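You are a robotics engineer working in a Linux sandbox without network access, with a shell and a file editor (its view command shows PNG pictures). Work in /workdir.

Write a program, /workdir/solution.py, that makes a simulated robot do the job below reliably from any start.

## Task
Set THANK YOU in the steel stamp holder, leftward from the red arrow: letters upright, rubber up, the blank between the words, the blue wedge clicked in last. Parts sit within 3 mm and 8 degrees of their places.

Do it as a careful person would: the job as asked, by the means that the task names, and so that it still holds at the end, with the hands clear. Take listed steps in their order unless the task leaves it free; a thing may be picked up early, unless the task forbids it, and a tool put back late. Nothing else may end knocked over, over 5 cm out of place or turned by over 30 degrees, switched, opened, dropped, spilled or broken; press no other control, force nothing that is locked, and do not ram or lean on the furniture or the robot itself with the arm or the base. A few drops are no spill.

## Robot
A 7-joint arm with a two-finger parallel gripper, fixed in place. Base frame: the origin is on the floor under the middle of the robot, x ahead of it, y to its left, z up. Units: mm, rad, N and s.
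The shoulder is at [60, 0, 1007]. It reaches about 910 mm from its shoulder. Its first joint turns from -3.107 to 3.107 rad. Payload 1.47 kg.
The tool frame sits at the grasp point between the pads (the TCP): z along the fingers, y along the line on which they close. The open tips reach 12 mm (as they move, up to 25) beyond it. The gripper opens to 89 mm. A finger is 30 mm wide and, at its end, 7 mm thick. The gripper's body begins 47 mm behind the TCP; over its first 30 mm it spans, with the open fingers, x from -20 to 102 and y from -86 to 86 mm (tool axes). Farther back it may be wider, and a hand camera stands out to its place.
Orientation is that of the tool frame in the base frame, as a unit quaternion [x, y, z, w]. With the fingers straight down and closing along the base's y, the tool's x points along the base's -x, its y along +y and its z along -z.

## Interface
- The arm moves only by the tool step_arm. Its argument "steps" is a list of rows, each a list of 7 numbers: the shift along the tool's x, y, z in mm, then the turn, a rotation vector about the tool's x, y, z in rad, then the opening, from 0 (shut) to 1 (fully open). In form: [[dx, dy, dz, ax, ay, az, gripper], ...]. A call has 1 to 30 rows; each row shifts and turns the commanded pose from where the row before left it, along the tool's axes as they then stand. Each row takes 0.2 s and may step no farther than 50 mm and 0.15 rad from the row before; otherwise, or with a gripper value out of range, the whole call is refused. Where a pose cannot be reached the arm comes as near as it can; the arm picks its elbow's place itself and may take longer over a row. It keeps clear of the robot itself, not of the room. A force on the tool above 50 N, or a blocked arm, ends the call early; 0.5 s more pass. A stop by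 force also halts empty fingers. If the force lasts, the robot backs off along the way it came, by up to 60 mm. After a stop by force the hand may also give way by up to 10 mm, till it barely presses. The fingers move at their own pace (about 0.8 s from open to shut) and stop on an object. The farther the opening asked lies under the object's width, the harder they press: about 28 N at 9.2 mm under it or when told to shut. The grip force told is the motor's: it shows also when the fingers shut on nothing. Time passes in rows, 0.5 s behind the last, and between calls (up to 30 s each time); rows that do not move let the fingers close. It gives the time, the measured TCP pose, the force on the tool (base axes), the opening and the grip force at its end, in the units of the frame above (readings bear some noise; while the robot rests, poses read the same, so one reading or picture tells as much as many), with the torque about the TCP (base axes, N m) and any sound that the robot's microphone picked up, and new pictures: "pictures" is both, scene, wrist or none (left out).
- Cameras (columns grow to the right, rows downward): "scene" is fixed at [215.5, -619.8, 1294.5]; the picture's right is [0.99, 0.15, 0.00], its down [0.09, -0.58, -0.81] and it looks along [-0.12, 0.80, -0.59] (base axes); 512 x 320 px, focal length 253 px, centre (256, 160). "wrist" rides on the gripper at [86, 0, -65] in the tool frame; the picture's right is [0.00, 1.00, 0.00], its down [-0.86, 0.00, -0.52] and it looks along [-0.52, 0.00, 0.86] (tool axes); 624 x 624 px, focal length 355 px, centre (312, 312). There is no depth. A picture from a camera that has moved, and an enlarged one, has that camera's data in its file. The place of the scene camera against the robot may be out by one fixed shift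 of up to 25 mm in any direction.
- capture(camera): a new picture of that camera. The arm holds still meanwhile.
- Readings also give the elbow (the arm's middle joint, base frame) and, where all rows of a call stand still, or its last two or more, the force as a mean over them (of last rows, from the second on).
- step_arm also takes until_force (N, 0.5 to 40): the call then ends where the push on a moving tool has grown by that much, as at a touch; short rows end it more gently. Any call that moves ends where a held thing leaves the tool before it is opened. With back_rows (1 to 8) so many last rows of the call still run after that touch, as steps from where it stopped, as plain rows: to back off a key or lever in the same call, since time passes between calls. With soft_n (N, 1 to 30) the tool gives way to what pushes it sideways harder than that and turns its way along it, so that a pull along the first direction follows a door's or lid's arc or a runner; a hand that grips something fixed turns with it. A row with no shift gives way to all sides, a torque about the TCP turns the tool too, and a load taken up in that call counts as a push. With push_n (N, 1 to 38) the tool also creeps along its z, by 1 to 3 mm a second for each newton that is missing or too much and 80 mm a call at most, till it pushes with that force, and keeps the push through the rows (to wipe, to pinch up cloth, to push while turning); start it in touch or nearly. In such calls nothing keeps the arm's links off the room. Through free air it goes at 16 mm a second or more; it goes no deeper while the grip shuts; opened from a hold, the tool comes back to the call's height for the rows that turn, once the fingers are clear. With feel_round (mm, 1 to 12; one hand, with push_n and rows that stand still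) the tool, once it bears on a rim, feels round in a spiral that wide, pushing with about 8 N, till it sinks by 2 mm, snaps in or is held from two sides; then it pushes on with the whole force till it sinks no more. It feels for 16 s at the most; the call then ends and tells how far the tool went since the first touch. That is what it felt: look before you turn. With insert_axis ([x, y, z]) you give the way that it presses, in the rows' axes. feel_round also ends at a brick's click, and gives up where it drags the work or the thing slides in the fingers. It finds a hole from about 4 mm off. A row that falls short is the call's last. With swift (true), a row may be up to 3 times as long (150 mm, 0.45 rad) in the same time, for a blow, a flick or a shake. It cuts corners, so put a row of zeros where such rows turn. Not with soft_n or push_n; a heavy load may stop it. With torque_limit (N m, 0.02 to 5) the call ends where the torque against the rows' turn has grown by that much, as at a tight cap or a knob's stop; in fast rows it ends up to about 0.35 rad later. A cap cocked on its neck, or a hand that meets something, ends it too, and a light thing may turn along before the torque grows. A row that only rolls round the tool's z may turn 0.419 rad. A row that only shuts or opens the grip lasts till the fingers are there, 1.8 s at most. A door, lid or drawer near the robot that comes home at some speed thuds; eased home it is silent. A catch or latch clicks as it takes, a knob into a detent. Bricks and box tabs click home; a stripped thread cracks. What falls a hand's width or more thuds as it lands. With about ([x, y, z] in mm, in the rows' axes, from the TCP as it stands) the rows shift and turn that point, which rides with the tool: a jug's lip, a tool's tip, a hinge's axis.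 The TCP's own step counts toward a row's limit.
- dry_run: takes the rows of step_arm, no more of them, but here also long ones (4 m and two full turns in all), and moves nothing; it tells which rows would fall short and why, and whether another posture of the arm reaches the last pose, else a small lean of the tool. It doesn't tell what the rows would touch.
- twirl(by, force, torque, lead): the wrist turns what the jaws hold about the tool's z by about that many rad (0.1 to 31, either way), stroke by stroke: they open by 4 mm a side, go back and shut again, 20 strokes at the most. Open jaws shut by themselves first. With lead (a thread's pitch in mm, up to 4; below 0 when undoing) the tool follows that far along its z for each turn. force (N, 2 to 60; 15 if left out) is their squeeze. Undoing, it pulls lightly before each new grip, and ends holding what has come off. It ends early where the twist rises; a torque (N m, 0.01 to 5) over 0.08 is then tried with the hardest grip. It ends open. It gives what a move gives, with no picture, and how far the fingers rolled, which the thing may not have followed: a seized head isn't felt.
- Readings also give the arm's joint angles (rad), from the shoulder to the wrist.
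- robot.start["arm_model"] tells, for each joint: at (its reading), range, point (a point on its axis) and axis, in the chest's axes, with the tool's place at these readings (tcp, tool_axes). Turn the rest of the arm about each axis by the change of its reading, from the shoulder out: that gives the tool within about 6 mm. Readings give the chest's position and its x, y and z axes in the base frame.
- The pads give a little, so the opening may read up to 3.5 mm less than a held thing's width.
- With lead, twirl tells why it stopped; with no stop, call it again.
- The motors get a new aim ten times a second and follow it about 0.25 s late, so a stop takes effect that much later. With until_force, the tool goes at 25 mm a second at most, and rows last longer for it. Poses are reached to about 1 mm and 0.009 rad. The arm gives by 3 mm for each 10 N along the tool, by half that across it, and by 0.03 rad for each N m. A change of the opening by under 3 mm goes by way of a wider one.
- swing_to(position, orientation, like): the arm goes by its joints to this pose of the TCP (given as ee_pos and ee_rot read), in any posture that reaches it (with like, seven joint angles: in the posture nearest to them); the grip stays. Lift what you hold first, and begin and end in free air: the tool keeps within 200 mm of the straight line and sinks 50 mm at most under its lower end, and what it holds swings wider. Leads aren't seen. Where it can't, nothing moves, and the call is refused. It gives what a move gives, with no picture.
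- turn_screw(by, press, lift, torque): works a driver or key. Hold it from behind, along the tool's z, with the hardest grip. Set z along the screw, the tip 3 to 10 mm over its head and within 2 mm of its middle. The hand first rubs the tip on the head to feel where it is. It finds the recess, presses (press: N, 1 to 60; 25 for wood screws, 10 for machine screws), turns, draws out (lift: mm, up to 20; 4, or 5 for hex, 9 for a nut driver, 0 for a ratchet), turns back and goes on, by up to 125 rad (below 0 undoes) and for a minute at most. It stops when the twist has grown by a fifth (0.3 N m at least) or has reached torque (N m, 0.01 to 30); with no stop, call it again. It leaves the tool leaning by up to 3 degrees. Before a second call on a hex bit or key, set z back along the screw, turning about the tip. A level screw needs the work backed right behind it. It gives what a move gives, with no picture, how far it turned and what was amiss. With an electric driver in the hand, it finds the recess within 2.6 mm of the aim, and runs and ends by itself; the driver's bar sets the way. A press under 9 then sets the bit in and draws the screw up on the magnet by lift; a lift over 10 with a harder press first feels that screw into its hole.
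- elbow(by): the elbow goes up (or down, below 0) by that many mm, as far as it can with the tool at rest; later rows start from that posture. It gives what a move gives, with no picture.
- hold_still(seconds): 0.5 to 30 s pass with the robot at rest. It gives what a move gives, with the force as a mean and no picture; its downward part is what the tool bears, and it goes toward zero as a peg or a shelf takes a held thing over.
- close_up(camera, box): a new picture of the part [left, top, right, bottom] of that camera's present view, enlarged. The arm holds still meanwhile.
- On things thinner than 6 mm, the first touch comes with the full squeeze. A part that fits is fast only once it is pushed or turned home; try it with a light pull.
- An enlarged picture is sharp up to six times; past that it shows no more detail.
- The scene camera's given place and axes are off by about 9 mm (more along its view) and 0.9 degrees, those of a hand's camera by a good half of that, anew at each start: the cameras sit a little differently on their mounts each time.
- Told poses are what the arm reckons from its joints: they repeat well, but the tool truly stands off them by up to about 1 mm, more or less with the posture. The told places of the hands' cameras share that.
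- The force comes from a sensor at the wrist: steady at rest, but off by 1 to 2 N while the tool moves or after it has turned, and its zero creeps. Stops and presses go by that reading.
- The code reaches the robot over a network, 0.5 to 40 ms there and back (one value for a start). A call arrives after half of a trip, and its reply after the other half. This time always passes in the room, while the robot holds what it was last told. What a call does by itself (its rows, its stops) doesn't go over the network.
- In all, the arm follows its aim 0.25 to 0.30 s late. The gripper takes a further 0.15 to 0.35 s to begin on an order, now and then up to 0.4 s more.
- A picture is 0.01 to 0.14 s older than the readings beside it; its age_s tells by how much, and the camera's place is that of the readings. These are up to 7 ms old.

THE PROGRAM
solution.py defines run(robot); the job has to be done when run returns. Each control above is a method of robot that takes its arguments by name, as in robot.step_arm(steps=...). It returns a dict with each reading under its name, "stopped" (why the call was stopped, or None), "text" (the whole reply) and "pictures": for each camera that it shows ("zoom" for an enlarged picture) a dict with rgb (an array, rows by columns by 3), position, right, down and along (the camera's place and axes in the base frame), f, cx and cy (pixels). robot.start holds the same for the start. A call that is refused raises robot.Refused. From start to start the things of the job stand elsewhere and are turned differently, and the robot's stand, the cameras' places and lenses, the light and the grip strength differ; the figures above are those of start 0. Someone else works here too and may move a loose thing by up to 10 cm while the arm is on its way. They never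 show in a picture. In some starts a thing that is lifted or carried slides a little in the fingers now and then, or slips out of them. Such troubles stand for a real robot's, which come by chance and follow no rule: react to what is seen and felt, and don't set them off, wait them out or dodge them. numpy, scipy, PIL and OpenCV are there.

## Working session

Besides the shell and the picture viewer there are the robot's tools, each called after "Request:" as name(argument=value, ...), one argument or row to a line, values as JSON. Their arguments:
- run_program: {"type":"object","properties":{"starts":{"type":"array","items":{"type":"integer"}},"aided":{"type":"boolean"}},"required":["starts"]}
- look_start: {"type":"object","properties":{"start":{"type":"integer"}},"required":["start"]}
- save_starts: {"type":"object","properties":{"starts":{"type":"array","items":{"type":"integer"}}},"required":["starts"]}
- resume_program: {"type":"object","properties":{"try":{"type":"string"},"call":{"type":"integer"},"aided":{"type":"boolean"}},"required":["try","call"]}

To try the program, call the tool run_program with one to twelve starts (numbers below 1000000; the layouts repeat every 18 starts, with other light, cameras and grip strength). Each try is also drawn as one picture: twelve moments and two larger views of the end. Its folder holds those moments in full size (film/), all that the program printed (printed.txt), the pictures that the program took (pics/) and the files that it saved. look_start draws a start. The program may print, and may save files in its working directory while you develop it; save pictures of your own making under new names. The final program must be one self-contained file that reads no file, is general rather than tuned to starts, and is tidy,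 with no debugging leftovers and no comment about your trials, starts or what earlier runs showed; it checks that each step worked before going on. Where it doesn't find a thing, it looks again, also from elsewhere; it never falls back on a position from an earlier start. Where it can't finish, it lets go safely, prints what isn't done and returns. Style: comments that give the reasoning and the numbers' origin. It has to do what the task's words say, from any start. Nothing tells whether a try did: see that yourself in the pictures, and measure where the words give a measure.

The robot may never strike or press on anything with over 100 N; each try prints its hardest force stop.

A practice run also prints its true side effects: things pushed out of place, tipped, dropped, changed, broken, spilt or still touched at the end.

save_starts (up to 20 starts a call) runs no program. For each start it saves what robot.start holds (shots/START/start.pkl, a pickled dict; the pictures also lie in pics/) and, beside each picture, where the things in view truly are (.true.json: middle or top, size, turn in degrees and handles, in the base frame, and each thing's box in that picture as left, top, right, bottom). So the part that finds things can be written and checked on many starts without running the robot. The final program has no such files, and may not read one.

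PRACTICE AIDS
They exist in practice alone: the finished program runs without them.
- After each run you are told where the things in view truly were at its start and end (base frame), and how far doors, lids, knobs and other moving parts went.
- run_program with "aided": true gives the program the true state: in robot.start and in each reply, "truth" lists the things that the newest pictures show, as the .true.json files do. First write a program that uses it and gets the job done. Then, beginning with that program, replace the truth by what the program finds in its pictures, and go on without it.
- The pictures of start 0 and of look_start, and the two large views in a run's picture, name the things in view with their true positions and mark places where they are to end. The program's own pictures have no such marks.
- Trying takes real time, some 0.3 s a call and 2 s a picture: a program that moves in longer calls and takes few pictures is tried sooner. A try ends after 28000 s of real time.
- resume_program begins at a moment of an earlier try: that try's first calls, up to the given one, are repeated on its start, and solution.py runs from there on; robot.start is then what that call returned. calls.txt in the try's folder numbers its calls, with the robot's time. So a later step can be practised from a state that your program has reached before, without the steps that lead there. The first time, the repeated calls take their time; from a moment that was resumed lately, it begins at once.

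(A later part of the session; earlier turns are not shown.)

Request:
run_program(
  starts=[118,119,120,121,122,123,124,125,126,127,128,129],
)

```text
start 118: the program ran to its end; ended at 682 s after 458 calls; force stops 0; side effects: none; picture: runs/057_start118/film.png
truly, at the start (base frame, mm): letter t block middle [371.0, 333.0, 777.0], turned 22.0 degrees; letter h block middle [541.0, 63.0, 777.0], turned -149.0 degrees; letter a block middle [413.0, 238.0, 777.0], turned 36.0 degrees; letter n block middle [616.0, 18.0, 777.0], turned 43.0 degrees; letter k block middle [512.0, 100.0, 777.0], turned -149.0 degrees; blank stamp block middle [745.0, 47.0, 776.0], turned -124.0 degrees; letter y block middle [450.0, 152.0, 777.0], turned 13.0 degrees; letter o block middle [563.0, 303.0, 785.0], turned -45.0 degrees; letter u block middle [621.0, 157.0, 785.0], turned -45.0 degrees; blue wedge middle [714.0, 102.0, 778.0], turned -20.0 degrees; steel stamp holder middle [417.0, 417.0, 769.0], turned -45.0 degrees; letter f block middle [475.0, 215.0, 785.0], turned -45.0 degrees
truly, at the end (base frame, mm): letter t block middle [477.0, 364.0, 783.0], turned -45.0 degrees; letter h block middle [465.0, 377.0, 783.0], turned -45.0 degrees; letter a block middle [452.0, 390.0, 783.0], turned -45.0 degrees; letter n block middle [439.0, 403.0, 783.0], turned 135.0 degrees; letter k block middle [427.0, 415.0, 783.0], turned -45.0 degrees; blank stamp block middle [414.0, 428.0, 782.0], turned 135.0 degrees; letter y block middle [401.0, 441.0, 783.0], turned -45.0 degrees; letter o block middle [389.0, 454.0, 783.0], turned 135.0 degrees; letter u block middle [376.0, 466.0, 783.0], turned -45.0 degrees; blue wedge middle [363.0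, 479.0, 784.0], turned 135.0 degrees; steel stamp holder middle [417.0, 418.0, 769.0], turned -45.0 degrees; letter f block middle [475.0, 215.0, 785.0], turned -45.0 degrees; letter l block middle [597.0, 269.0, 785.0], turned -45.0 degrees; letter e block middle [587.0, 191.0, 785.0], turned -45.0 degrees; inner tile bottom flap middle [596.0, 538.0, 763.0], turned to 12.1 degrees (shut 180.0, open 0.0); letter stamp rack middle [587.0, 191.0, 767.0], turned -45.0 degrees
truly, parts that move: inner tile bottom flap turns from 180 (shut) to 0 (open) degrees: 12.1 at the start, 12.1 to 12.1 on the way, 12.1 at the end; inner tile left flap turns from 180 (shut) to 0 (open) degrees: 16.1 at the start, 16.1 to 16.1 on the way, 16.1 at the end; outer tile bottom flap turns from 180 (shut) to 0 (open) degrees: 10.1 at the start, 10.1 to 10.1 on the way, 10.1 at the end; inner tile right flap turns from 180 (shut) to 0 (open) degrees: 28.1 at the start, 28.1 to 28.1 on the way, 28.1 at the end
Looking again: N is not found.
Looking again: N is not found.
THANK YOU is set and the wedge has clicked in.

start 119: the program ran to its end; ended at 643 s after 430 calls; force stops 0; side effects: none; picture: runs/057_start119/film.png
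truly, at the start (base frame, mm): letter t block middle [649.0, -56.0, 777.0], turned 19.0 degrees; letter h block middle [710.0, 151.0, 785.0], turned -45.0 degrees; letter a block middle [498.0, 183.0, 777.0], turned -62.0 degrees; letter n block middle [776.0, -24.0, 777.0], turned -37.0 degrees; letter k block middle [476.0, 132.0, 777.0], turned -51.0 degrees; blank stamp block middle [628.0, 290.0, 776.0], turned -131.0 degrees; letter y block middle [599.0, 8.0, 777.0], turned -31.0 degrees; letter o block middle [417.0, 243.0, 777.0], turned 57.0 degrees; letter u block middle [551.0, 54.0, 777.0], turned -9.0 degrees; blue wedge middle [470.0, 224.0, 778.0], turned -21.0 degrees; letter f block middle [555.0, 130.0, 785.0], turned -45.0 degrees; letter e block middle [666.0, 107.0, 785.0], turned -45.0 degrees
truly, at the end (base frame, mm): letter t block middle [548.0, 294.0, 783.0], turned -45.0 degrees; letter h block middle [536.0, 306.0, 783.0], turned -45.0 degrees; letter a block middle [523.0, 319.0, 783.0], turned -45.0 degrees; letter n block middle [510.0, 332.0, 783.0], turned -45.0 degrees; letter k block middle [497.0, 344.0, 783.0], turned -45.0 degrees; blank stamp block middle [484.0, 357.0, 782.0], turned 135.0 degrees; letter y block middle [471.0, 369.0, 783.0], turned -45.0 degrees; letter o block middle [459.0, 383.0, 783.0], turned -45.0 degrees; letter u block middle [446.0, 395.0, 783.0], turned -45.0 degrees; blue wedge middle [433.0, 408.0, 784.0], turned 135.0 degrees; steel stamp holder middle [488.0, 347.0, 769.0], turned -45.0 degrees; letter f block middle [555.0, 130.0, 785.0], turned -45.0 degrees; letter l block middle [676.0, 184.0, 785.0], turned -45.0 degrees; inner tile bottom flap middle [667.0, 467.0, 763.0], turned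 to 12.1 degrees (shut 180.0, open 0.0); inner tile left flap middle [669.0, 517.0, 763.0], turned to 16.1 degrees (shut 180.0, open 0.0); outer tile bottom flap middle [608.0, 587.0, 763.0], turned to 10.1 degrees (shut 180.0, open 0.0)
truly, parts that move: inner tile bottom flap turns from 180 (shut) to 0 (open) degrees: 12.1 at the start, 12.1 to 12.1 on the way, 12.1 at the end; inner tile left flap turns from 180 (shut) to 0 (open) degrees: 16.1 at the start, 16.1 to 16.1 on the way, 16.1 at the end; outer tile bottom flap turns from 180 (shut) to 0 (open) degrees: 10.1 at the start, 10.1 to 10.1 on the way, 10.1 at the end; inner tile right flap turns from 180 (shut) to 0 (open) degrees: 28.1 at the start, 28.1 to 28.1 on the way, 28.1 at the end; outer tile right flap turns from 180 (shut) to 0 (open) degrees: 14.1 at the start, 14.1 to 14.1 on the way, 14.1 at the end
Looking again: T is not where it was.
THANK YOU is set and the wedge has clicked in.

start 120: the program ran to its end; ended at 749 s after 519 calls; force stops 0; side effects: none; picture: runs/057_start120/film.png
truly, at the start (base frame, mm): letter t block middle [542.0, 7.0, 785.0], turned -45.0 degrees; letter h block middle [397.0, 77.0, 777.0], turned -149.0 degrees; letter a block middle [484.0, 231.0, 777.0], turned -36.0 degrees; letter n block middle [706.0, -20.0, 777.0], turned 18.0 degrees; letter k block middle [629.0, 95.0, 785.0], turned -45.0 degrees; blank stamp block middle [334.0, 189.0, 776.0], turned -67.0 degrees; letter y block middle [564.0, -100.0, 777.0], turned -141.0 degrees; letter o block middle [282.0, 178.0, 777.0], turned -123.0 degrees; letter u block middle [465.0, 1.0, 777.0], turned -178.0 degrees; blue wedge middle [621.0, -63.0, 778.0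], turned 6.0 degrees; steel stamp holder middle [382.0, 311.0, 769.0], turned -45.0 degrees; outer tile bottom flap middle [502.0, 551.0, 763.0], turned to 10.1 degrees (shut 180.0, open 0.0); inner tile bottom flap middle [561.0, 432.0, 763.0], turned to 12.1 degrees (shut 180.0, open 0.0); inner tile left flap middle [563.0, 482.0, 763.0], turned to 16.1 degrees (shut 180.0, open 0.0); bread tile middle [530.0, 574.0, 762.0], turned -51.0 degrees; outer tile left flap middle [508.0, 601.0, 763.0], turned to 9.1 degrees (shut 180.0, open 0.0)
truly, at the end (base frame, mm): letter t block middle [442.0, 258.0, 783.0], turned -45.0 degrees; letter h block middle [429.0, 271.0, 783.0], turned 135.0 degrees; letter a block middle [417.0, 284.0, 783.0], turned -45.0 degrees; letter n block middle [404.0, 296.0, 783.0], turned -45.0 degrees; letter k block middle [391.0, 309.0, 783.0], turned -45.0 degrees; blank stamp block middle [378.0, 322.0, 782.0], turned 135.0 degrees; letter y block middle [365.0, 334.0, 783.0], turned -45.0 degrees; letter o block middle [353.0, 347.0, 783.0], turned -45.0 degrees; letter u block middle [340.0, 360.0, 783.0], turned -45.0 degrees; blue wedge middle [327.0, 373.0, 784.0], turned 136.0 degrees; steel stamp holder middle [382.0, 311.0, 769.0], turned -45.0 degrees; letter f block middle [440.0, 109.0, 785.0], turned -45.0 degrees; letter l block middle [561.0, 163.0, 785.0], turned -45.0 degrees; letter e block middle [552.0, 85.0, 785.0], turned -45.0 degrees; letter stamp rack middle [552.0, 85.0, 767.0], turned -45.0 degrees; bread tile middle [587.0, 457.0, 762.0], turned -46.0 degrees
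truly, parts that move: outer tile bottom flap turns from 180 (shut) to 0 (open) degrees: 10.1 at the start, 10.1 to 10.1 on the way, 10.1 at the end; inner tile bottom flap turns from 180 (shut) to 0 (open) degrees: 12.1 at the start, 12.1 to 12.1 on the way, 12.1 at the end; inner tile left flap turns from 180 (shut) to 0 (open) degrees: 16.1 at the start, 16.1 to 16.1 on the way, 16.1 at the end; outer tile left flap turns from 180 (shut) to 0 (open) degrees: 9.1 at the start, 9.1 to 9.1 on the way, 9.1 at the end; outer tile right flap turns from 180 (shut) to 0 (open) degrees: 14.1 at the start, 14.1 to 14.1 on the way, 14.1 at the end; inner tile right flap turns from 180 (shut) to 0 (open) degrees: 28.1 at the start, 28.1 to 28.1 on the way, 28.1 at the end; inner tile top flap turns from 180 (shut) to 0 (open) degrees: 34 at the start, 34 to 34 on the way, 34 at the end
Looking again: the fingers did not shut on N as they should.
THANK YOU is set and the wedge has clicked in.

start 121: the program ran to its end; ended at 866 s after 554 calls; force stops 0; side effects: none; picture: runs/057_start121/film.png
truly, at the start (base frame, mm): letter t block middle [535.0, 232.0, 777.0], turned 67.0 degrees; letter h block middle [217.0, 410.0, 777.0], turned -133.0 degrees; letter a block middle [201.0, 525.0, 777.0], turned 68.0 degrees; letter n block middle [435.0, 170.0, 777.0], turned -69.0 degrees; letter k block middle [493.0, 186.0, 777.0], turned 151.0 degrees; blank stamp block middle [350.0, 251.0, 776.0], turned 10.0 degrees; letter y block middle [318.0, 301.0, 769.0], turned 27.0 degrees; letter o block middle [391.0, 211.0, 777.0], turned -132.0 degrees; letter u block middle [581.0, 251.0, 777.0], turned -126.0 degrees; blue wedge middle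 [478.0, 300.0, 786.0], turned -45.0 degrees; letter f block middle [298.0, 392.0, 785.0], turned -45.0 degrees; steel stamp holder middle [240.0, 594.0, 769.0], turned -45.0 degrees; letter e block middle [410.0, 368.0, 785.0], turned -45.0 degrees; letter l block middle [420.0, 446.0, 785.0], turned -45.0 degrees; letter stamp rack middle [410.0, 368.0, 767.0], turned -45.0 degrees
truly, at the end (base frame, mm): letter t block middle [301.0, 541.0, 783.0], turned -45.0 degrees; letter h block middle [288.0, 554.0, 783.0], turned -45.0 degrees; letter a block middle [275.0, 566.0, 783.0], turned -45.0 degrees; letter n block middle [262.0, 579.0, 783.0], turned 135.0 degrees; letter k block middle [250.0, 592.0, 783.0], turned -45.0 degrees; blank stamp block middle [237.0, 604.0, 782.0], turned 135.0 degrees; letter y block middle [224.0, 617.0, 783.0], turned -45.0 degrees; letter o block middle [211.0, 630.0, 783.0], turned 135.0 degrees; letter u block middle [199.0, 642.0, 783.0], turned -45.0 degrees; blue wedge middle [186.0, 655.0, 784.0], turned 135.0 degrees; steel stamp holder middle [240.0, 594.0, 769.0], turned -45.0 degrees; letter f block middle [298.0, 392.0, 785.0], turned -45.0 degrees; letter l block middle [420.0, 446.0, 785.0], turned -45.0 degrees; letter e block middle [410.0, 368.0, 785.0], turned -45.0 degrees; letter stamp rack middle [410.0, 368.0, 767.0], turned -45.0 degrees; bread tile middle [445.0, 740.0, 762.0], turned -46.0 degrees
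truly, parts that move: inner tile bottom flap turns from 180 (shut) to 0 (open) degrees: 12.1 at the start, 12.1 to 12.1 on the way, 12.1 at the end; inner tile left flap turns from 180 (shut) to 0 (open) degrees: 16.1 at the start, 16.1 to 16.1 on the way, 16.1 at the end; outer tile bottom flap turns from 180 (shut) to 0 (open) degrees: 10.1 at the start, 10.1 to 10.1 on the way, 10.1 at the end
Looking again: a move fell short (stopped in row 12: the held thing left the tool; the commanded pose is now the measured one).
Looking again: a move fell short (stopped in row 14: the held thing left the tool; the commanded pose is now the measured one).
THANK YOU is set and the wedge has clicked in.

start 122: the program ran to its end; ended at 634 s after 399 calls; force stops 0; side effects: none; picture: runs/057_start122/film.png
truly, at the start (base frame, mm): letter t block middle [246.0, 334.0, 777.0], turned -170.0 degrees; letter h block middle [700.0, 121.0, 777.0], turned 128.0 degrees; letter a block middle [476.0, 354.0, 777.0], turned 108.0 degrees; letter n block middle [382.0, 174.0, 777.0], turned 21.0 degrees; letter k block middle [594.0, 201.0, 785.0], turned -45.0 degrees; blank stamp block middle [600.0, 18.0, 776.0], turned -54.0 degrees; letter y block middle [332.0, 245.0, 777.0], turned -100.0 degrees; letter o block middle [490.0, 35.0, 777.0], turned 107.0 degrees; letter u block middle [550.0, 157.0, 785.0], turned -45.0 degrees; blue wedge middle [635.0, 95.0, 778.0], turned -52.0 degrees; steel stamp holder middle [346.0, 417.0, 769.0], turned -45.0 degrees; letter f block middle [404.0, 215.0, 785.0], turned -45.0 degrees; letter l block middle [526.0, 269.0, 785.0], turned -45.0 degrees; letter e block middle [516.0, 191.0, 785.0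], turned -45.0 degrees; inner tile bottom flap middle [526.0, 538.0, 763.0], turned to 12.1 degrees (shut 180.0, open 0.0); letter stamp rack middle [516.0, 191.0, 767.0], turned -45.0 degrees
truly, at the end (base frame, mm): letter t block middle [407.0, 364.0, 783.0], turned -45.0 degrees; letter h block middle [394.0, 377.0, 783.0], turned -45.0 degrees; letter a block middle [381.0, 390.0, 783.0], turned -45.0 degrees; letter n block middle [369.0, 402.0, 783.0], turned -45.0 degrees; letter k block middle [356.0, 415.0, 783.0], turned -45.0 degrees; blank stamp block middle [343.0, 428.0, 782.0], turned 135.0 degrees; letter y block middle [330.0, 441.0, 783.0], turned -45.0 degrees; letter o block middle [318.0, 454.0, 783.0], turned -45.0 degrees; letter u block middle [305.0, 466.0, 783.0], turned -45.0 degrees; blue wedge middle [292.0, 479.0, 784.0], turned 135.0 degrees; steel stamp holder middle [346.0, 417.0, 769.0], turned -45.0 degrees; letter f block middle [404.0, 215.0, 785.0], turned -45.0 degrees; letter l block middle [526.0, 269.0, 785.0], turned -45.0 degrees; letter e block middle [516.0, 191.0, 785.0], turned -45.0 degrees; letter stamp rack middle [516.0, 191.0, 767.0], turned -45.0 degrees; bread tile middle [551.0, 563.0, 762.0], turned -46.0 degrees
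truly, parts that move: inner tile bottom flap turns from 180 (shut) to 0 (open) degrees: 12.1 at the start, 12.1 to 12.1 on the way, 12.1 at the end; inner tile left flap turns from 180 (shut) to 0 (open) degrees: 16.1 at the start, 16.1 to 16.1 on the way, 16.1 at the end; outer tile bottom flap turns from 180 (shut) to 0 (open) degrees: 10.1 at the start, 10.1 to 10.1 on the way, 10.1 at the end
THANK YOU is set and the wedge has clicked in.

start 123: the program ran to its end; ended at 815 s after 546 calls; force stops 0; side effects: none; picture: runs/057_start123/film.png
truly, at the start (base frame, mm): letter t block middle [465.0, 143.0, 777.0], turned -162.0 degrees; letter h block middle [693.0, 96.0, 777.0], turned 0.0 degrees; letter a block middle [508.0, 393.0, 777.0], turned 147.0 degrees; letter n block middle [598.0, 61.0, 777.0], turned -68.0 degrees; letter k block middle [711.0, 137.0, 777.0], turned -131.0 degrees; blank stamp block middle [528.0, 76.0, 776.0], turned -64.0 degrees; letter y block middle [358.0, 303.0, 777.0], turned 83.0 degrees; letter o block middle [527.0, 338.0, 785.0], turned -45.0 degrees; letter u block middle [505.0, 115.0, 777.0], turned -9.0 degrees; blue wedge middle [389.0, 332.0, 778.0], turned 140.0 degrees; letter f block middle [440.0, 250.0, 785.0], turned -45.0 degrees; letter e block middle [551.0, 226.0, 785.0], turned -45.0 degrees; letter stamp rack middle [551.0, 226.0, 767.0], turned -45.0 degrees; letter l block middle [561.0, 304.0, 785.0], turned -45.0 degrees; steel stamp holder middle [382.0, 453.0, 769.0], turned -45.0 degrees
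truly, at the end (base frame, mm): letter t block middle [442.0, 400.0, 783.0], turned -45.0 degrees; letter h block middle [429.0, 412.0, 783.0], turned -45.0 degrees; letter a block middle [417.0, 425.0, 783.0], turned -45.0 degrees; letter n block middle [404.0, 438.0, 783.0], turned -45.0 degrees; letter k block middle [391.0, 451.0, 783.0], turned -45.0 degrees; blank stamp block middle [378.0, 463.0, 782.0], turned 135.0 degrees; letter y block middle [366.0, 476.0, 783.0], turned -45.0 degrees; letter o block middle [353.0, 489.0, 783.0], turned 135.0 degrees; letter u block middle [340.0, 502.0, 783.0], turned -45.0 degrees; blue wedge middle [327.0, 514.0, 784.0], turned -45.0 degrees; steel stamp holder middle [382.0, 453.0, 769.0], turned -45.0 degrees; letter f block middle [440.0, 250.0, 785.0], turned -45.0 degrees; letter l block middle [561.0, 304.0, 785.0], turned -45.0 degrees; letter e block middle [551.0, 226.0, 785.0], turned -45.0 degrees; letter stamp rack middle [551.0, 226.0, 767.0], turned -45.0 degrees; bread tile middle [587.0, 599.0, 762.0], turned -46.0 degrees
truly, parts that move: inner tile bottom flap turns from 180 (shut) to 0 (open) degrees: 12.1 at the start, 12.1 to 12.1 on the way, 12.1 at the end; inner tile left flap turns from 180 (shut) to 0 (open) degrees: 16.1 at the start, 16.1 to 16.1 on the way, 16.1 at the end; outer tile bottom flap turns from 180 (shut) to 0 (open) degrees: 10.1 at the start, 10.1 to 10.1 on the way, 10.1 at the end; outer tile left flap turns from 180 (shut) to 0 (open) degrees: 9.1 at the start, 9.1 to 9.1 on the way, 9.1 at the end
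Looking again: H sits too badly in the hand to go into the slot.
Looking again: a move fell short (stopped in row 15: the held thing left the tool; the commanded pose is now the measured one).
THANK YOU is set and the wedge has clicked in.

start 124: the program ran to its end; ended at 1326 s after 560 calls; force stops 0; side effects: none; picture: runs/057_start124/film.png
truly, at the start (base frame, mm): letter t block middle [720.0, -2.0, 777.0], turned 120.0 degrees; letter h block middle [666.0, 200.0, 785.0], turned -45.0 degrees; letter a block middle [430.0, 200.0, 777.0], turned -26.0 degrees; letter n block middle [475.0, 110.0, 777.0], turned -177.0 degrees; letter k block middle [656.0, 122.0, 786.0], turned -135.0 degrees; blank stamp block middle [533.0, 75.0, 776.0], turned 100.0 degrees; letter y block middle [410.0, 291.0, 777.0], turned 54.0 degrees; letter o block middle [645.0, -29.0, 777.0], turned 143.0 degrees; letter u block middle [554.0, 300.0, 777.0], turned -168.0 degrees; blue wedge middle [782.0, 32.0, 778.0], turned 4.0 degrees; letter f block middle [510.0, 180.0, 785.0], turned -45.0 degrees; letter e block middle [622.0, 156.0, 785.0], turned -45.0 degrees; letter stamp rack middle [622.0, 156.0, 767.0], turned -45.0 degrees; letter l block middle [632.0, 234.0, 785.0], turned -45.0 degrees; steel stamp holder middle [452.0, 382.0, 769.0], turned -45.0 degrees
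truly, at the end (base frame, mm): letter t block middle [513.0, 329.0, 783.0], turned -45.0 degrees; letter h block middle [500.0, 341.0, 783.0], turned 135.0 degrees; letter a block middle [487.0, 354.0, 783.0], turned -45.0 degrees; letter n block middle [474.0, 367.0, 783.0], turned 135.0 degrees; letter k block middle [462.0, 380.0, 783.0], turned -45.0 degrees; blank stamp block middle [449.0, 392.0, 782.0], turned -45.0 degrees; letter y block middle [436.0, 405.0, 783.0], turned -45.0 degrees; letter o block middle [423.0, 418.0, 783.0], turned -45.0 degrees; letter u block middle [411.0, 431.0, 783.0], turned -45.0 degrees; blue wedge middle [398.0, 443.0, 784.0], turned -45.0 degrees; steel stamp holder middle [452.0, 382.0, 769.0], turned -45.0 degrees; letter f block middle [512.0, 181.0, 785.0], turned -45.0 degrees; letter l block middle [634.0, 234.0, 785.0], turned -45.0 degrees; inner tile bottom flap middle [632.0, 503.0, 763.0], turned to 12.1 degrees (shut 180.0, open 0.0); letter stamp rack middle [624.0, 157.0, 767.0], turned -45.0 degrees; inner tile left flap middle [633.0, 553.0, 763.0], turned to 16.1 degrees (shut 180.0, open 0.0)
truly, parts that move: inner tile bottom flap turns from 180 (shut) to 0 (open) degrees: 12.1 at the start, 12.1 to 12.1 on the way, 12.1 at the end; inner tile left flap turns from 180 (shut) to 0 (open) degrees: 16.1 at the start, 16.1 to 16.1 on the way, 16.1 at the end; outer tile bottom flap turns from 180 (shut) to 0 (open) degrees: 10.1 at the start, 10.1 to 10.1 on the way, 10.1 at the end; inner tile right flap turns from 180 (shut) to 0 (open) degrees: 28.1 at the start, 28.1 to 28.1 on the way, 28.1 at the end
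Looking again: K was jammed in the rack.
THANK YOU is set and the wedge has clicked in.

start 125: the program ran to its end; ended at 2050 s after 1688 calls; force stops 0; side effects: none; picture: runs/057_start125/film.png
truly, at the start (base frame, mm): letter t block middle [350.0, 97.0, 777.0], turned 180.0 degrees; letter h block middle [741.0, 12.0, 777.0], turned -53.0 degrees; letter a block middle [681.0, 28.0, 777.0], turned 136.0 degrees; letter n block middle [472.0, 77.0, 785.0], turned -45.0 degrees; letter k block middle [616.0, -17.0, 777.0], turned -38.0 degrees; blank stamp block middle [482.0, 154.0, 784.0], turned -45.0 degrees; letter y block middle [345.0, 261.0, 777.0], turned -60.0 degrees; letter o block middle [492.0, 232.0, 785.0], turned -45.0 degrees; letter u block middle [485.0, -21.0, 777.0], turned -177.0 degrees; blue wedge middle [584.0, 53.0, 786.0], turned -45.0 degrees; letter e block middle [516.0, 120.0, 785.0], turned -45.0 degrees; letter f block middle [404.0, 144.0, 785.0], turned -45.0 degrees; letter stamp rack middle [516.0, 120.0, 767.0], turned -45.0 degrees; letter l block middle [526.0, 198.0, 785.0], turned -45.0 degrees
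truly, at the end (base frame, mm): letter t block middle [407.0, 294.0, 783.0], turned -45.0 degrees; letter h block middle [395.0, 307.0, 783.0], turned -45.0 degrees; letter a block middle [382.0, 320.0, 783.0], turned -45.0 degrees; letter n block middle [370.0, 332.0, 783.0], turned 135.0 degrees; letter k block middle [357.0, 345.0, 783.0], turned -46.0 degrees; blank stamp block middle [218.0, 546.0, 776.0], turned -119.0 degrees; letter y block middle [209.0, 530.0, 777.0], turned 61.0 degrees; letter o block middle [492.0, 232.0, 785.0], turned -45.0 degrees; letter u block middle [485.0, -21.0, 777.0], turned -177.0 degrees; blue wedge middle [584.0, 53.0, 786.0], turned -45.0 degrees; letter e block middle [70.0, 511.0, 777.0], turned -89.0 degrees; steel stamp holder middle [347.0, 347.0, 769.0], turned -45.0 degrees
truly, parts that move: inner tile right flap turns from 180 (shut) to 0 (open) degrees: 28.1 at the start, 28.1 to 28.1 on the way, 28.1 at the end; inner tile bottom flap turns from 180 (shut) to 0 (open) degrees: 12.1 at the start, 12.1 to 12.1 on the way, 12.1 at the end; inner tile left flap turns from 180 (shut) to 0 (open) degrees: 16.1 at the start, 16.1 to 16.1 on the way, 16.1 at the end; outer tile bottom flap turns from 180 (shut) to 0 (open) degrees: 10.1 at the start, 10.1 to 10.1 on the way, 10.1 at the end; brayer roller turns from 0 (shut) to 360 (open) degrees: 0 at the start, 0 to 0 on the way, 0 at the end; outer tile left flap turns from 180 (shut) to 0 (open) degrees: 9.1 at the start, 9.1 to 9.1 on the way, 9.1 at the end; outer tile right flap turns from 180 (shut) to 0 (open) degrees: 14.1 at the start, 14.1 to 14.1 on the way, 14.1 at the end; outer tile top flap turns from 180 (shut) to 0 (open) degrees: 30.1 at the start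, 30.1 to 30.1 on the way, 30.1 at the end
Looking again: blank is not found.
Looking again: a move fell short (stopped in row 18: the held thing left the tool; the commanded pose is now the measured one).
Looking again: blank is not found.
Looking again: blank is not found.
Looking again: blank is not found.
Looking again: blank is not found.
Looking again: blank is not found.
Looking again: K has slipped out of the hand.
Looking again: blank is not found.
Looking again: blank is not found.
Looking again: blank is not found.
Looking again: blank is not found.
Looking again: blank is not found.
Looking again: blank is not found.
Looking again: blank is not found.
Looking again: blank is not found.
Not finished: too many steps failed.  Not set: blank, Y, O, U, wedge.

start 126: the program ran to its end; ended at 681 s after 446 calls; force stops 0; side effects: none; picture: runs/057_start126/film.png
truly, at the start (base frame, mm): letter t block middle [514.0, 37.0, 777.0], turned 134.0 degrees; letter h block middle [594.0, -19.0, 777.0], turned -66.0 degrees; letter a block middle [452.0, 71.0, 777.0], turned 176.0 degrees; letter n block middle [581.0, 33.0, 777.0], turned 76.0 degrees; letter k block middle [599.0, 238.0, 785.0], turned -45.0 degrees; blank stamp block middle [282.0, 323.0, 776.0], turned 116.0 degrees; letter y block middle [310.0, 241.0, 777.0], turned 154.0 degrees; letter o block middle [497.0, 340.0, 785.0], turned -45.0 degrees; letter u block middle [417.0, 121.0, 777.0], turned -79.0 degrees; blue wedge middle [640.0, 59.0, 778.0], turned -167.0 degrees; steel stamp holder middle [346.0, 417.0, 769.0], turned -45.0 degrees; letter f block middle [410.0, 252.0, 785.0], turned -45.0 degrees; outer tile bottom flap middle [466.0, 657.0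, 763.0], turned to 10.1 degrees (shut 180.0, open 0.0); inner tile bottom flap middle [526.0, 538.0, 763.0], turned to 12.1 degrees (shut 180.0, open 0.0); inner tile left flap middle [527.0, 588.0, 763.0], turned to 16.1 degrees (shut 180.0, open 0.0)
truly, at the end (base frame, mm): letter t block middle [407.0, 364.0, 783.0], turned -45.0 degrees; letter h block middle [394.0, 377.0, 783.0], turned -45.0 degrees; letter a block middle [381.0, 390.0, 783.0], turned -45.0 degrees; letter n block middle [368.0, 402.0, 783.0], turned 135.0 degrees; letter k block middle [356.0, 415.0, 783.0], turned -45.0 degrees; blank stamp block middle [343.0, 428.0, 782.0], turned -45.0 degrees; letter y block middle [330.0, 440.0, 783.0], turned -45.0 degrees; letter o block middle [317.0, 453.0, 783.0], turned 135.0 degrees; letter u block middle [305.0, 466.0, 783.0], turned -45.0 degrees; blue wedge middle [292.0, 479.0, 784.0], turned -45.0 degrees; steel stamp holder middle [346.0, 417.0, 769.0], turned -45.0 degrees; letter f block middle [410.0, 252.0, 785.0], turned -45.0 degrees; letter l block middle [531.0, 306.0, 785.0], turned -45.0 degrees; letter e block middle [521.0, 228.0, 785.0], turned -45.0 degrees; letter stamp rack middle [521.0, 228.0, 767.0], turned -45.0 degrees; bread tile middle [551.0, 563.0, 762.0], turned -46.0 degrees
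truly, parts that move: outer tile bottom flap turns from 180 (shut) to 0 (open) degrees: 10.1 at the start, 10.1 to 10.1 on the way, 10.1 at the end; inner tile bottom flap turns from 180 (shut) to 0 (open) degrees: 12.1 at the start, 12.1 to 12.1 on the way, 12.1 at the end; inner tile left flap turns from 180 (shut) to 0 (open) degrees: 16.1 at the start, 16.1 to 16.1 on the way, 16.1 at the end
Looking again: a move fell short (stopped in row 1: the held thing left the tool; the commanded pose is now the measured one).
THANK YOU is set and the wedge has clicked in.

start 127: the program ran to its end; ended at 853 s after 554 calls; force stops 0; side effects: none; picture: runs/057_start127/film.png
truly, at the start (base frame, mm): letter t block middle [617.0, 101.0, 777.0], turned 126.0 degrees; letter h block middle [346.0, 349.0, 777.0], turned -21.0 degrees; letter a block middle [506.0, 155.0, 777.0], turned 67.0 degrees; letter n block middle [464.0, 203.0, 777.0], turned -132.0 degrees; letter k block middle [450.0, 249.0, 777.0], turned 90.0 degrees; blank stamp block middle [553.0, 296.0, 784.0], turned -45.0 degrees; letter y block middle [562.0, 109.0, 777.0], turned -144.0 degrees; letter o block middle [521.0, 397.0, 777.0], turned -50.0 degrees; letter u block middle [727.0, 203.0, 777.0], turned -65.0 degrees; blue wedge middle [712.0, 115.0, 778.0], turned -151.0 degrees; letter e block middle [587.0, 262.0, 785.0], turned -45.0 degrees; letter stamp rack middle [587.0, 262.0, 767.0], turned -45.0 degrees; letter f block middle [475.0, 286.0, 785.0], turned -45.0 degrees; letter l block middle [597.0, 340.0, 785.0], turned -45.0 degrees
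truly, at the end (base frame, mm): letter t block middle [477.0, 435.0, 783.0], turned -45.0 degrees; letter h block middle [465.0, 448.0, 783.0], turned -45.0 degrees; letter a block middle [452.0, 461.0, 783.0], turned -45.0 degrees; letter n block middle [439.0, 473.0, 783.0], turned 135.0 degrees; letter k block middle [427.0, 486.0, 783.0], turned -45.0 degrees; blank stamp block middle [414.0, 499.0, 782.0], turned 135.0 degrees; letter y block middle [401.0, 512.0, 783.0], turned -45.0 degrees; letter o block middle [388.0, 524.0, 783.0], turned -45.0 degrees; letter u block middle [376.0, 537.0, 783.0], turned -45.0 degrees; blue wedge middle [363.0, 550.0, 784.0], turned 135.0 degrees; steel stamp holder middle [417.0, 488.0, 769.0], turned -45.0 degrees; letter f block middle [475.0, 286.0, 785.0], turned -45.0 degrees; letter l block middle [597.0, 340.0, 785.0], turned -45.0 degrees; letter e block middle [587.0, 262.0, 785.0], turned -45.0 degrees; letter stamp rack middle [587.0, 262.0, 767.0], turned -45.0 degrees; inner tile bottom flap middle [596.0, 609.0, 763.0], turned to 12.1 degrees (shut 180.0, open 0.0)
truly, parts that move: inner tile bottom flap turns from 180 (shut) to 0 (open) degrees: 12.1 at the start, 12.1 to 12.1 on the way, 12.1 at the end; inner tile left flap turns from 180 (shut) to 0 (open) degrees: 16.1 at the start, 16.1 to 16.1 on the way, 16.1 at the end; outer tile bottom flap turns from 180 (shut) to 0 (open) degrees: 10.1 at the start, 10.1 to 10.1 on the way, 10.1 at the end; inner tile right flap turns from 180 (shut) to 0 (open) degrees: 28.1 at the start, 28.1 to 28.1 on the way, 28.1 at the end; inner tile top flap turns from 180 (shut) to 0 (open) degrees: 34 at the start, 34 to 34 on the way, 34 at the end
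Looking again: a move fell short (stopped in row 7: the held thing left the tool; the commanded pose is now the measured one).
THANK YOU is set and the wedge has clicked in.

start 128: the program ran to its end; ended at 629 s after 402 calls; force stops 0; side effects: none; picture: runs/057_start128/film.png
truly, at the start (base frame, mm): letter t block middle [757.0, 35.0, 777.0], turned 81.0 degrees; letter h block middle [367.0, 193.0, 777.0], turned 141.0 degrees; letter a block middle [518.0, 37.0, 777.0], turned -126.0 degrees; letter n block middle [460.0, 211.0, 777.0], turned -91.0 degrees; letter k block middle [536.0, 1.0, 777.0], turned -49.0 degrees; blank stamp block middle [553.0, 154.0, 784.0], turned -45.0 degrees; letter y block middle [588.0, -43.0, 777.0], turned 152.0 degrees; letter o block middle [315.0, 267.0, 777.0], turned 42.0 degrees; letter u block middle [684.0, -62.0, 777.0], turned -109.0 degrees; blue wedge middle [655.0, 53.0, 786.0], turned -45.0 degrees; letter f block middle [475.0, 144.0, 785.0], turned -45.0 degrees; letter e block middle [587.0, 120.0, 785.0], turned -45.0 degrees; letter stamp rack middle [587.0, 120.0, 767.0], turned -45.0 degrees; letter l block middle [597.0, 198.0, 785.0], turned -45.0 degrees
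truly, at the end (base frame, mm): letter t block middle [477.0, 293.0, 783.0], turned -45.0 degrees; letter h block middle [465.0, 306.0, 783.0], turned -45.0 degrees; letter a block middle [452.0, 319.0, 783.0], turned -45.0 degrees; letter n block middle [439.0, 331.0, 783.0], turned -45.0 degrees; letter k block middle [426.0, 344.0, 783.0], turned -45.0 degrees; blank stamp block middle [413.0, 357.0, 782.0], turned 135.0 degrees; letter y block middle [401.0, 369.0, 783.0], turned -45.0 degrees; letter o block middle [388.0, 382.0, 783.0], turned 135.0 degrees; letter u block middle [375.0, 395.0, 783.0], turned -45.0 degrees; blue wedge middle [362.0, 408.0, 784.0], turned 135.0 degrees; steel stamp holder middle [417.0, 346.0, 769.0], turned -45.0 degrees; letter f block middle [475.0, 144.0, 785.0], turned -45.0 degrees; letter l block middle [597.0, 198.0, 785.0], turned -45.0 degrees; letter e block middle [587.0, 120.0, 785.0], turned -45.0 degrees; letter stamp rack middle [587.0, 120.0, 767.0], turned -45.0 degrees; bread tile middle [622.0, 493.0, 762.0], turned -46.0 degrees
truly, parts that move: inner tile bottom flap turns from 180 (shut) to 0 (open) degrees: 12.1 at the start, 12.1 to 12.1 on the way, 12.1 at the end; inner tile left flap turns from 180 (shut) to 0 (open) degrees: 16.1 at the start, 16.1 to 16.1 on the way, 16.1 at the end; outer tile bottom flap turns from 180 (shut) to 0 (open) degrees: 10.1 at the start, 10.1 to 10.1 on the way, 10.1 at the end
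THANK YOU is set and the wedge has clicked in.

start 129: the program ran to its end; ended at 748 s after 489 calls; force stops 0; side effects: none; picture: runs/057_start129/film.png
truly, at the start (base frame, mm): letter t block middle [651.0, -6.0, 777.0], turned 112.0 degrees; letter h block middle [526.0, 76.0, 769.0], turned 143.0 degrees; letter a block middle [550.0, 53.0, 777.0], turned 107.0 degrees; letter n block middle [480.0, 128.0, 777.0], turned -112.0 degrees; letter k block middle [763.0, 43.0, 777.0], turned 112.0 degrees; blank stamp block middle [806.0, 81.0, 776.0], turned 10.0 degrees; letter y block middle [469.0, 278.0, 777.0], turned -87.0 degrees; letter o block middle [829.0, 38.0, 777.0], turned -74.0 degrees; letter u block middle [401.0, 319.0, 777.0], turned -98.0 degrees; blue wedge middle [690.0, 88.0, 786.0], turned -45.0 degrees; letter f block middle [511.0, 180.0, 785.0], turned -45.0 degrees; letter e block middle [622.0, 156.0, 785.0], turned -45.0 degrees; letter stamp rack middle [622.0, 156.0, 767.0], turned -45.0 degrees
truly, at the end (base frame, mm): letter t block middle [513.0, 328.0, 783.0], turned -45.0 degrees; letter h block middle [500.0, 341.0, 783.0], turned 135.0 degrees; letter a block middle [487.0, 354.0, 783.0], turned -45.0 degrees; letter n block middle [475.0, 367.0, 783.0], turned 135.0 degrees; letter k block middle [462.0, 380.0, 783.0], turned -45.0 degrees; blank stamp block middle [450.0, 393.0, 782.0], turned 135.0 degrees; letter y block middle [437.0, 405.0, 783.0], turned -45.0 degrees; letter o block middle [424.0, 418.0, 783.0], turned 135.0 degrees; letter u block middle [412.0, 431.0, 783.0], turned -46.0 degrees; blue wedge middle [399.0, 444.0, 784.0], turned 134.0 degrees; steel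 stamp holder middle [453.0, 382.0, 769.0], turned -45.0 degrees; letter f block middle [511.0, 180.0, 785.0], turned -45.0 degrees; letter l block middle [632.0, 233.0, 785.0], turned -45.0 degrees; inner tile bottom flap middle [632.0, 503.0, 763.0], turned to 12.1 degrees (shut 180.0, open 0.0); letter e block middle [622.0, 156.0, 785.0], turned -45.0 degrees; letter stamp rack middle [622.0, 156.0, 767.0], turned -45.0 degrees
truly, parts that move: inner tile bottom flap turns from 180 (shut) to 0 (open) degrees: 12.1 at the start, 12.1 to 12.1 on the way, 12.1 at the end; inner tile left flap turns from 180 (shut) to 0 (open) degrees: 16.1 at the start, 16.1 to 16.1 on the way, 16.1 at the end; outer tile bottom flap turns from 180 (shut) to 0 (open) degrees: 10.1 at the start, 10.1 to 10.1 on the way, 10.1 at the end; outer tile left flap turns from 180 (shut) to 0 (open) degrees: 9.1 at the start, 9.1 to 9.1 on the way, 9.1 at the end; outer tile right flap turns from 180 (shut) to 0 (open) degrees: 14.1 at the start, 14.1 to 14.1 on the way, 14.1 at the end
Looking again: O is not where it was.
THANK YOU is set and the wedge has clicked in.
```

```bash
cd /workdir && ls runs/057_start125 runs/057_start125/pics | head -30; ls runs/057_start125/pics | wc -l; cat runs/057_start125/pics/$(ls runs/057_start125/pics | grep json | sed -n 20p) | head -c 900; ls dev
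```

```text
runs/057_start125:
calls.txt
film
film.png
pics
printed.txt
solution.py

runs/057_start125/pics:
000_scene.json
000_scene.png
000_wrist.json
000_wrist.png
002_wrist.json
002_wrist.png
005_wrist.json
005_wrist.png
007_wrist.json
007_wrist.png
010_wrist.json
010_wrist.png
012_zoom.json
012_zoom.png
014_zoom.json
014_zoom.png
017_zoom.json
017_zoom.png
019_zoom.json
019_zoom.png
022_zoom.json
1366
{"position": [397.2, 211.4, 1047.6], "right": [0.3372, -0.9415, 0.0012], "down": [-0.9001, -0.322, 0.2935], "along": [-0.2759, -0.1001, -0.956], "f": 927.3, "cx": -18.3, "cy": 814.6, "age_s": 0.037}a.png
b.png
base.py
cams.py
collect.py
debug.py
drop.py
ed.py
exp.py
final.sh
final_v1.py
final_v2.py
flip.py
fuzz.py
fuzz2.py
geo.py
geo2.py
glyphs.pkl
ik.py
label.png
lib.py
log.sh
m.py
mont.py
p.txt
pop.py
pry.py
pry_claw.py
s.png
show.py
slip.py
sum.sh
t1.py
t10.py
t11.py
t12.py
t13.py
t14.py
t15.py
t16.py
t17.py
t18.py
t19.py
t2.py
t20.py
t21.py
t3.py
t30.py
t4.py
t5.py
t6.py
t7.py
t8.py
t9.py
w0.png
w1.png
```

View /workdir/runs/057_start125/film.png

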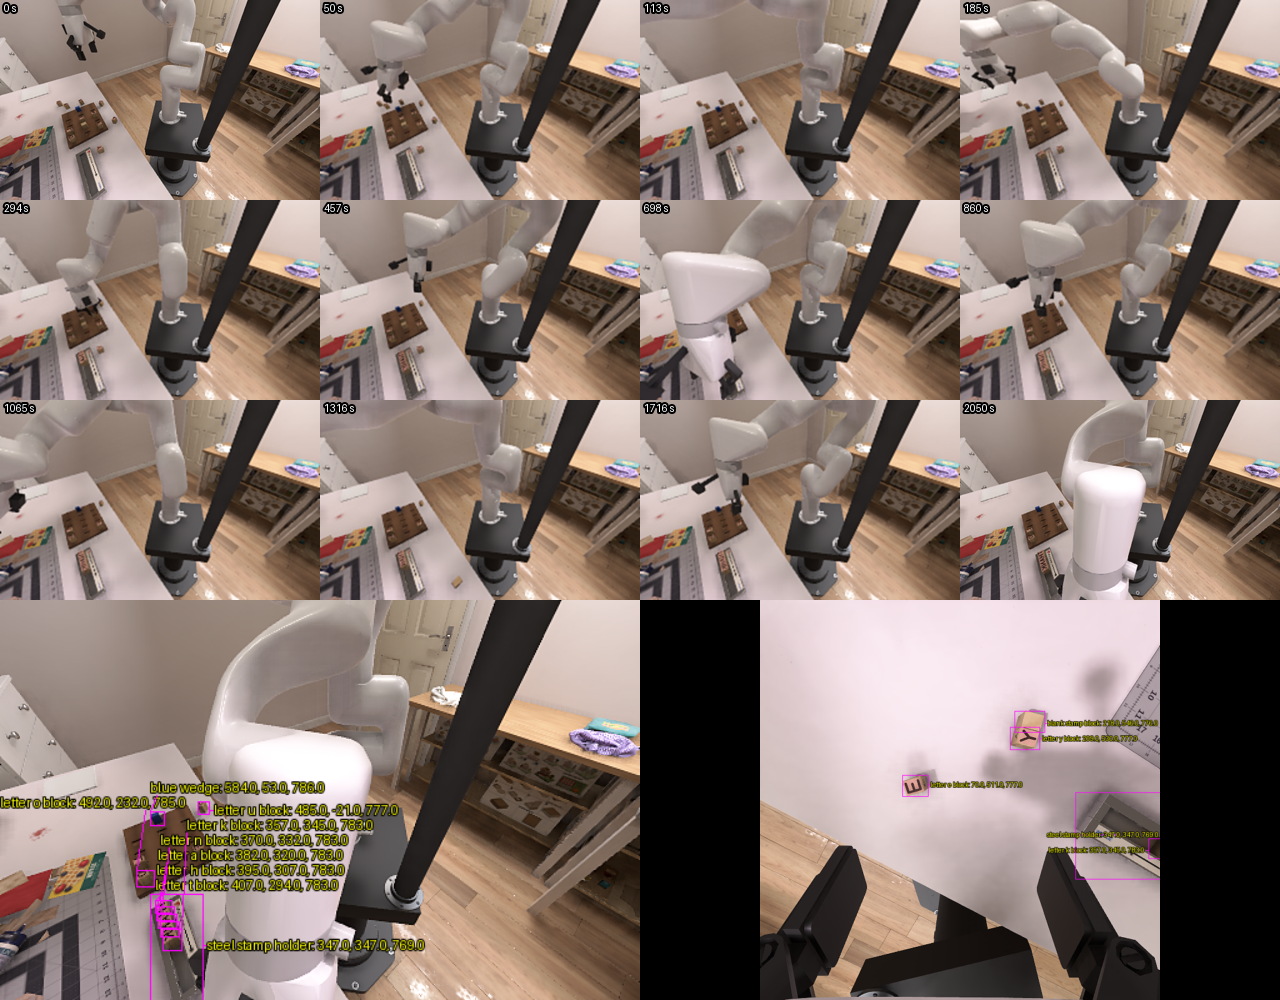

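```bash
cd /workdir && cat src/*.py dev/debug.py > solution.py
```

```text
(no output)
```

Request:
run_program(
  starts=[125,118],
  aided=true,
)

```text
start 125: the program ran to its end; ended at 335 s after 313 calls; force stops 0; side effects: none; picture: runs/058_start125/film.png
truly, at the start (base frame, mm): letter t block middle [350.0, 97.0, 777.0], turned 180.0 degrees; letter h block middle [741.0, 12.0, 777.0], turned -53.0 degrees; letter a block middle [681.0, 28.0, 777.0], turned 136.0 degrees; letter n block middle [472.0, 77.0, 785.0], turned -45.0 degrees; letter k block middle [616.0, -17.0, 777.0], turned -38.0 degrees; blank stamp block middle [482.0, 154.0, 784.0], turned -45.0 degrees; letter y block middle [345.0, 261.0, 777.0], turned -60.0 degrees; letter o block middle [492.0, 232.0, 785.0], turned -45.0 degrees; letter u block middle [485.0, -21.0, 777.0], turned -177.0 degrees; blue wedge middle [584.0, 53.0, 786.0], turned -45.0 degrees; letter e block middle [516.0, 120.0, 785.0], turned -45.0 degrees; letter f block middle [404.0, 144.0, 785.0], turned -45.0 degrees; letter stamp rack middle [516.0, 120.0, 767.0], turned -45.0 degrees; letter l block middle [526.0, 198.0, 785.0], turned -45.0 degrees
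truly, at the end (base frame, mm): letter t block middle [350.0, 97.0, 777.0], turned 180.0 degrees; letter h block middle [741.0, 12.0, 777.0], turned -53.0 degrees; letter a block middle [681.0, 28.0, 777.0], turned 136.0 degrees; letter n block middle [472.0, 77.0, 785.0], turned -45.0 degrees; letter k block middle [616.0, -17.0, 777.0], turned -38.0 degrees; blank stamp block middle [482.0, 154.0, 784.0], turned -45.0 degrees; letter y block middle [345.0, 261.0, 777.0], turned -60.0 degrees; letter o block middle [492.0, 232.0, 785.0], turned -45.0 degrees; letter u block middle [485.0, -21.0, 777.0], turned -177.0 degrees; blue wedge middle [584.0, 53.0, 786.0], turned -45.0 degrees; letter f block middle [404.0, 144.0, 785.0], turned -45.0 degrees; letter e block middle [516.0, 120.0, 785.0], turned -45.0 degrees; letter stamp rack middle [516.0, 120.0, 767.0], turned -45.0 degrees; letter l block middle [526.0, 198.0, 785.0], turned -45.0 degrees; printed box card middle [681.0, 229.0, 762.0], turned -63.0 degrees; steel stamp holder middle [346.0, 347.0, 769.0], turned -45.0 degrees
truly, parts that move: inner tile right flap turns from 180 (shut) to 0 (open) degrees: 28.1 at the start, 28.1 to 28.1 on the way, 28.1 at the end; inner tile bottom flap turns from 180 (shut) to 0 (open) degrees: 12.1 at the start, 12.1 to 12.1 on the way, 12.1 at the end; inner tile left flap turns from 180 (shut) to 0 (open) degrees: 16.1 at the start, 16.1 to 16.1 on the way, 16.1 at the end; outer tile bottom flap turns from 180 (shut) to 0 (open) degrees: 10.1 at the start, 10.1 to 10.1 on the way, 10.1 at the end; brayer roller turns from 0 (shut) to 360 (open) degrees: 0 at the start, 0 to 0 on the way, 0 at the end; outer tile right flap turns from 180 (shut) to 0 (open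) degrees: 14.1 at the start, 14.1 to 14.1 on the way, 14.1 at the end; outer tile left flap turns from 180 (shut) to 0 (open) degrees: 9.1 at the start, 9.1 to 9.1 on the way, 9.1 at the end; outer tile top flap turns from 180 (shut) to 0 (open) degrees: 30.1 at the start, 30.1 to 30.1 on the way, 30.1 at the end
Looking again: T is not found.
Looking again: T is not found.
Looking again: T is not found.
Not finished: DEV: same setback thrice.  Not set: T, H, A, N, K, blank, Y, O, U, wedge.

start 118: the program ran to its end; ended at 878 s after 618 calls; force stops 0; side effects: none; picture: runs/058_start118/film.png
truly, at the start (base frame, mm): letter t block middle [371.0, 333.0, 777.0], turned 22.0 degrees; letter h block middle [541.0, 63.0, 777.0], turned -149.0 degrees; letter a block middle [413.0, 238.0, 777.0], turned 36.0 degrees; letter n block middle [616.0, 18.0, 777.0], turned 43.0 degrees; letter k block middle [512.0, 100.0, 777.0], turned -149.0 degrees; blank stamp block middle [745.0, 47.0, 776.0], turned -124.0 degrees; letter y block middle [450.0, 152.0, 777.0], turned 13.0 degrees; letter o block middle [563.0, 303.0, 785.0], turned -45.0 degrees; letter u block middle [621.0, 157.0, 785.0], turned -45.0 degrees; blue wedge middle [714.0, 102.0, 778.0], turned -20.0 degrees; steel stamp holder middle [417.0, 417.0, 769.0], turned -45.0 degrees; letter f block middle [475.0, 215.0, 785.0], turned -45.0 degrees
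truly, at the end (base frame, mm): letter t block middle [476.0, 363.0, 783.0], turned -46.0 degrees; letter h block middle [464.0, 376.0, 783.0], turned 134.0 degrees; letter a block middle [451.0, 389.0, 783.0], turned -46.0 degrees; letter n block middle [439.0, 402.0, 783.0], turned -46.0 degrees; letter k block middle [426.0, 415.0, 783.0], turned -46.0 degrees; blank stamp block middle [414.0, 428.0, 782.0], turned -46.0 degrees; letter y block middle [401.0, 440.0, 783.0], turned -46.0 degrees; letter o block middle [388.0, 453.0, 783.0], turned -46.0 degrees; letter u block middle [376.0, 466.0, 783.0], turned -46.0 degrees; blue wedge middle [363.0, 479.0, 784.0], turned 134.0 degrees; steel stamp holder middle [417.0, 417.0, 769.0], turned -46.0 degrees; letter f block middle [475.0, 215.0, 785.0], turned -45.0 degrees; letter l block middle [597.0, 269.0, 785.0], turned -45.0 degrees; letter e block middle [587.0, 191.0, 785.0], turned -45.0 degrees; inner tile bottom flap middle [596.0, 538.0, 763.0], turned to 12.1 degrees (shut 180.0, open 0.0); letter stamp rack middle [587.0, 191.0, 767.0], turned -45.0 degrees
truly, parts that move: inner tile bottom flap turns from 180 (shut) to 0 (open) degrees: 12.1 at the start, 12.1 to 12.1 on the way, 12.1 at the end; inner tile left flap turns from 180 (shut) to 0 (open) degrees: 16.1 at the start, 16.1 to 16.1 on the way, 16.1 at the end; outer tile bottom flap turns from 180 (shut) to 0 (open) degrees: 10.1 at the start, 10.1 to 10.1 on the way, 10.1 at the end; inner tile right flap turns from 180 (shut) to 0 (open) degrees: 28.1 at the start, 28.1 to 28.1 on the way, 28.1 at the end; outer tile left flap turns from 180 (shut) to 0 (open) degrees: 9.1 at the start, 9.1 to 9.1 on the way, 9.1 at the end; outer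 tile right flap turns from 180 (shut) to 0 (open) degrees: 14.1 at the start, 14.1 to 14.1 on the way, 14.1 at the end
Looking again: N is not found.
Looking again: N is not found.
Looking again: N is not where it was.
THANK YOU is set and the wedge has clicked in.
```

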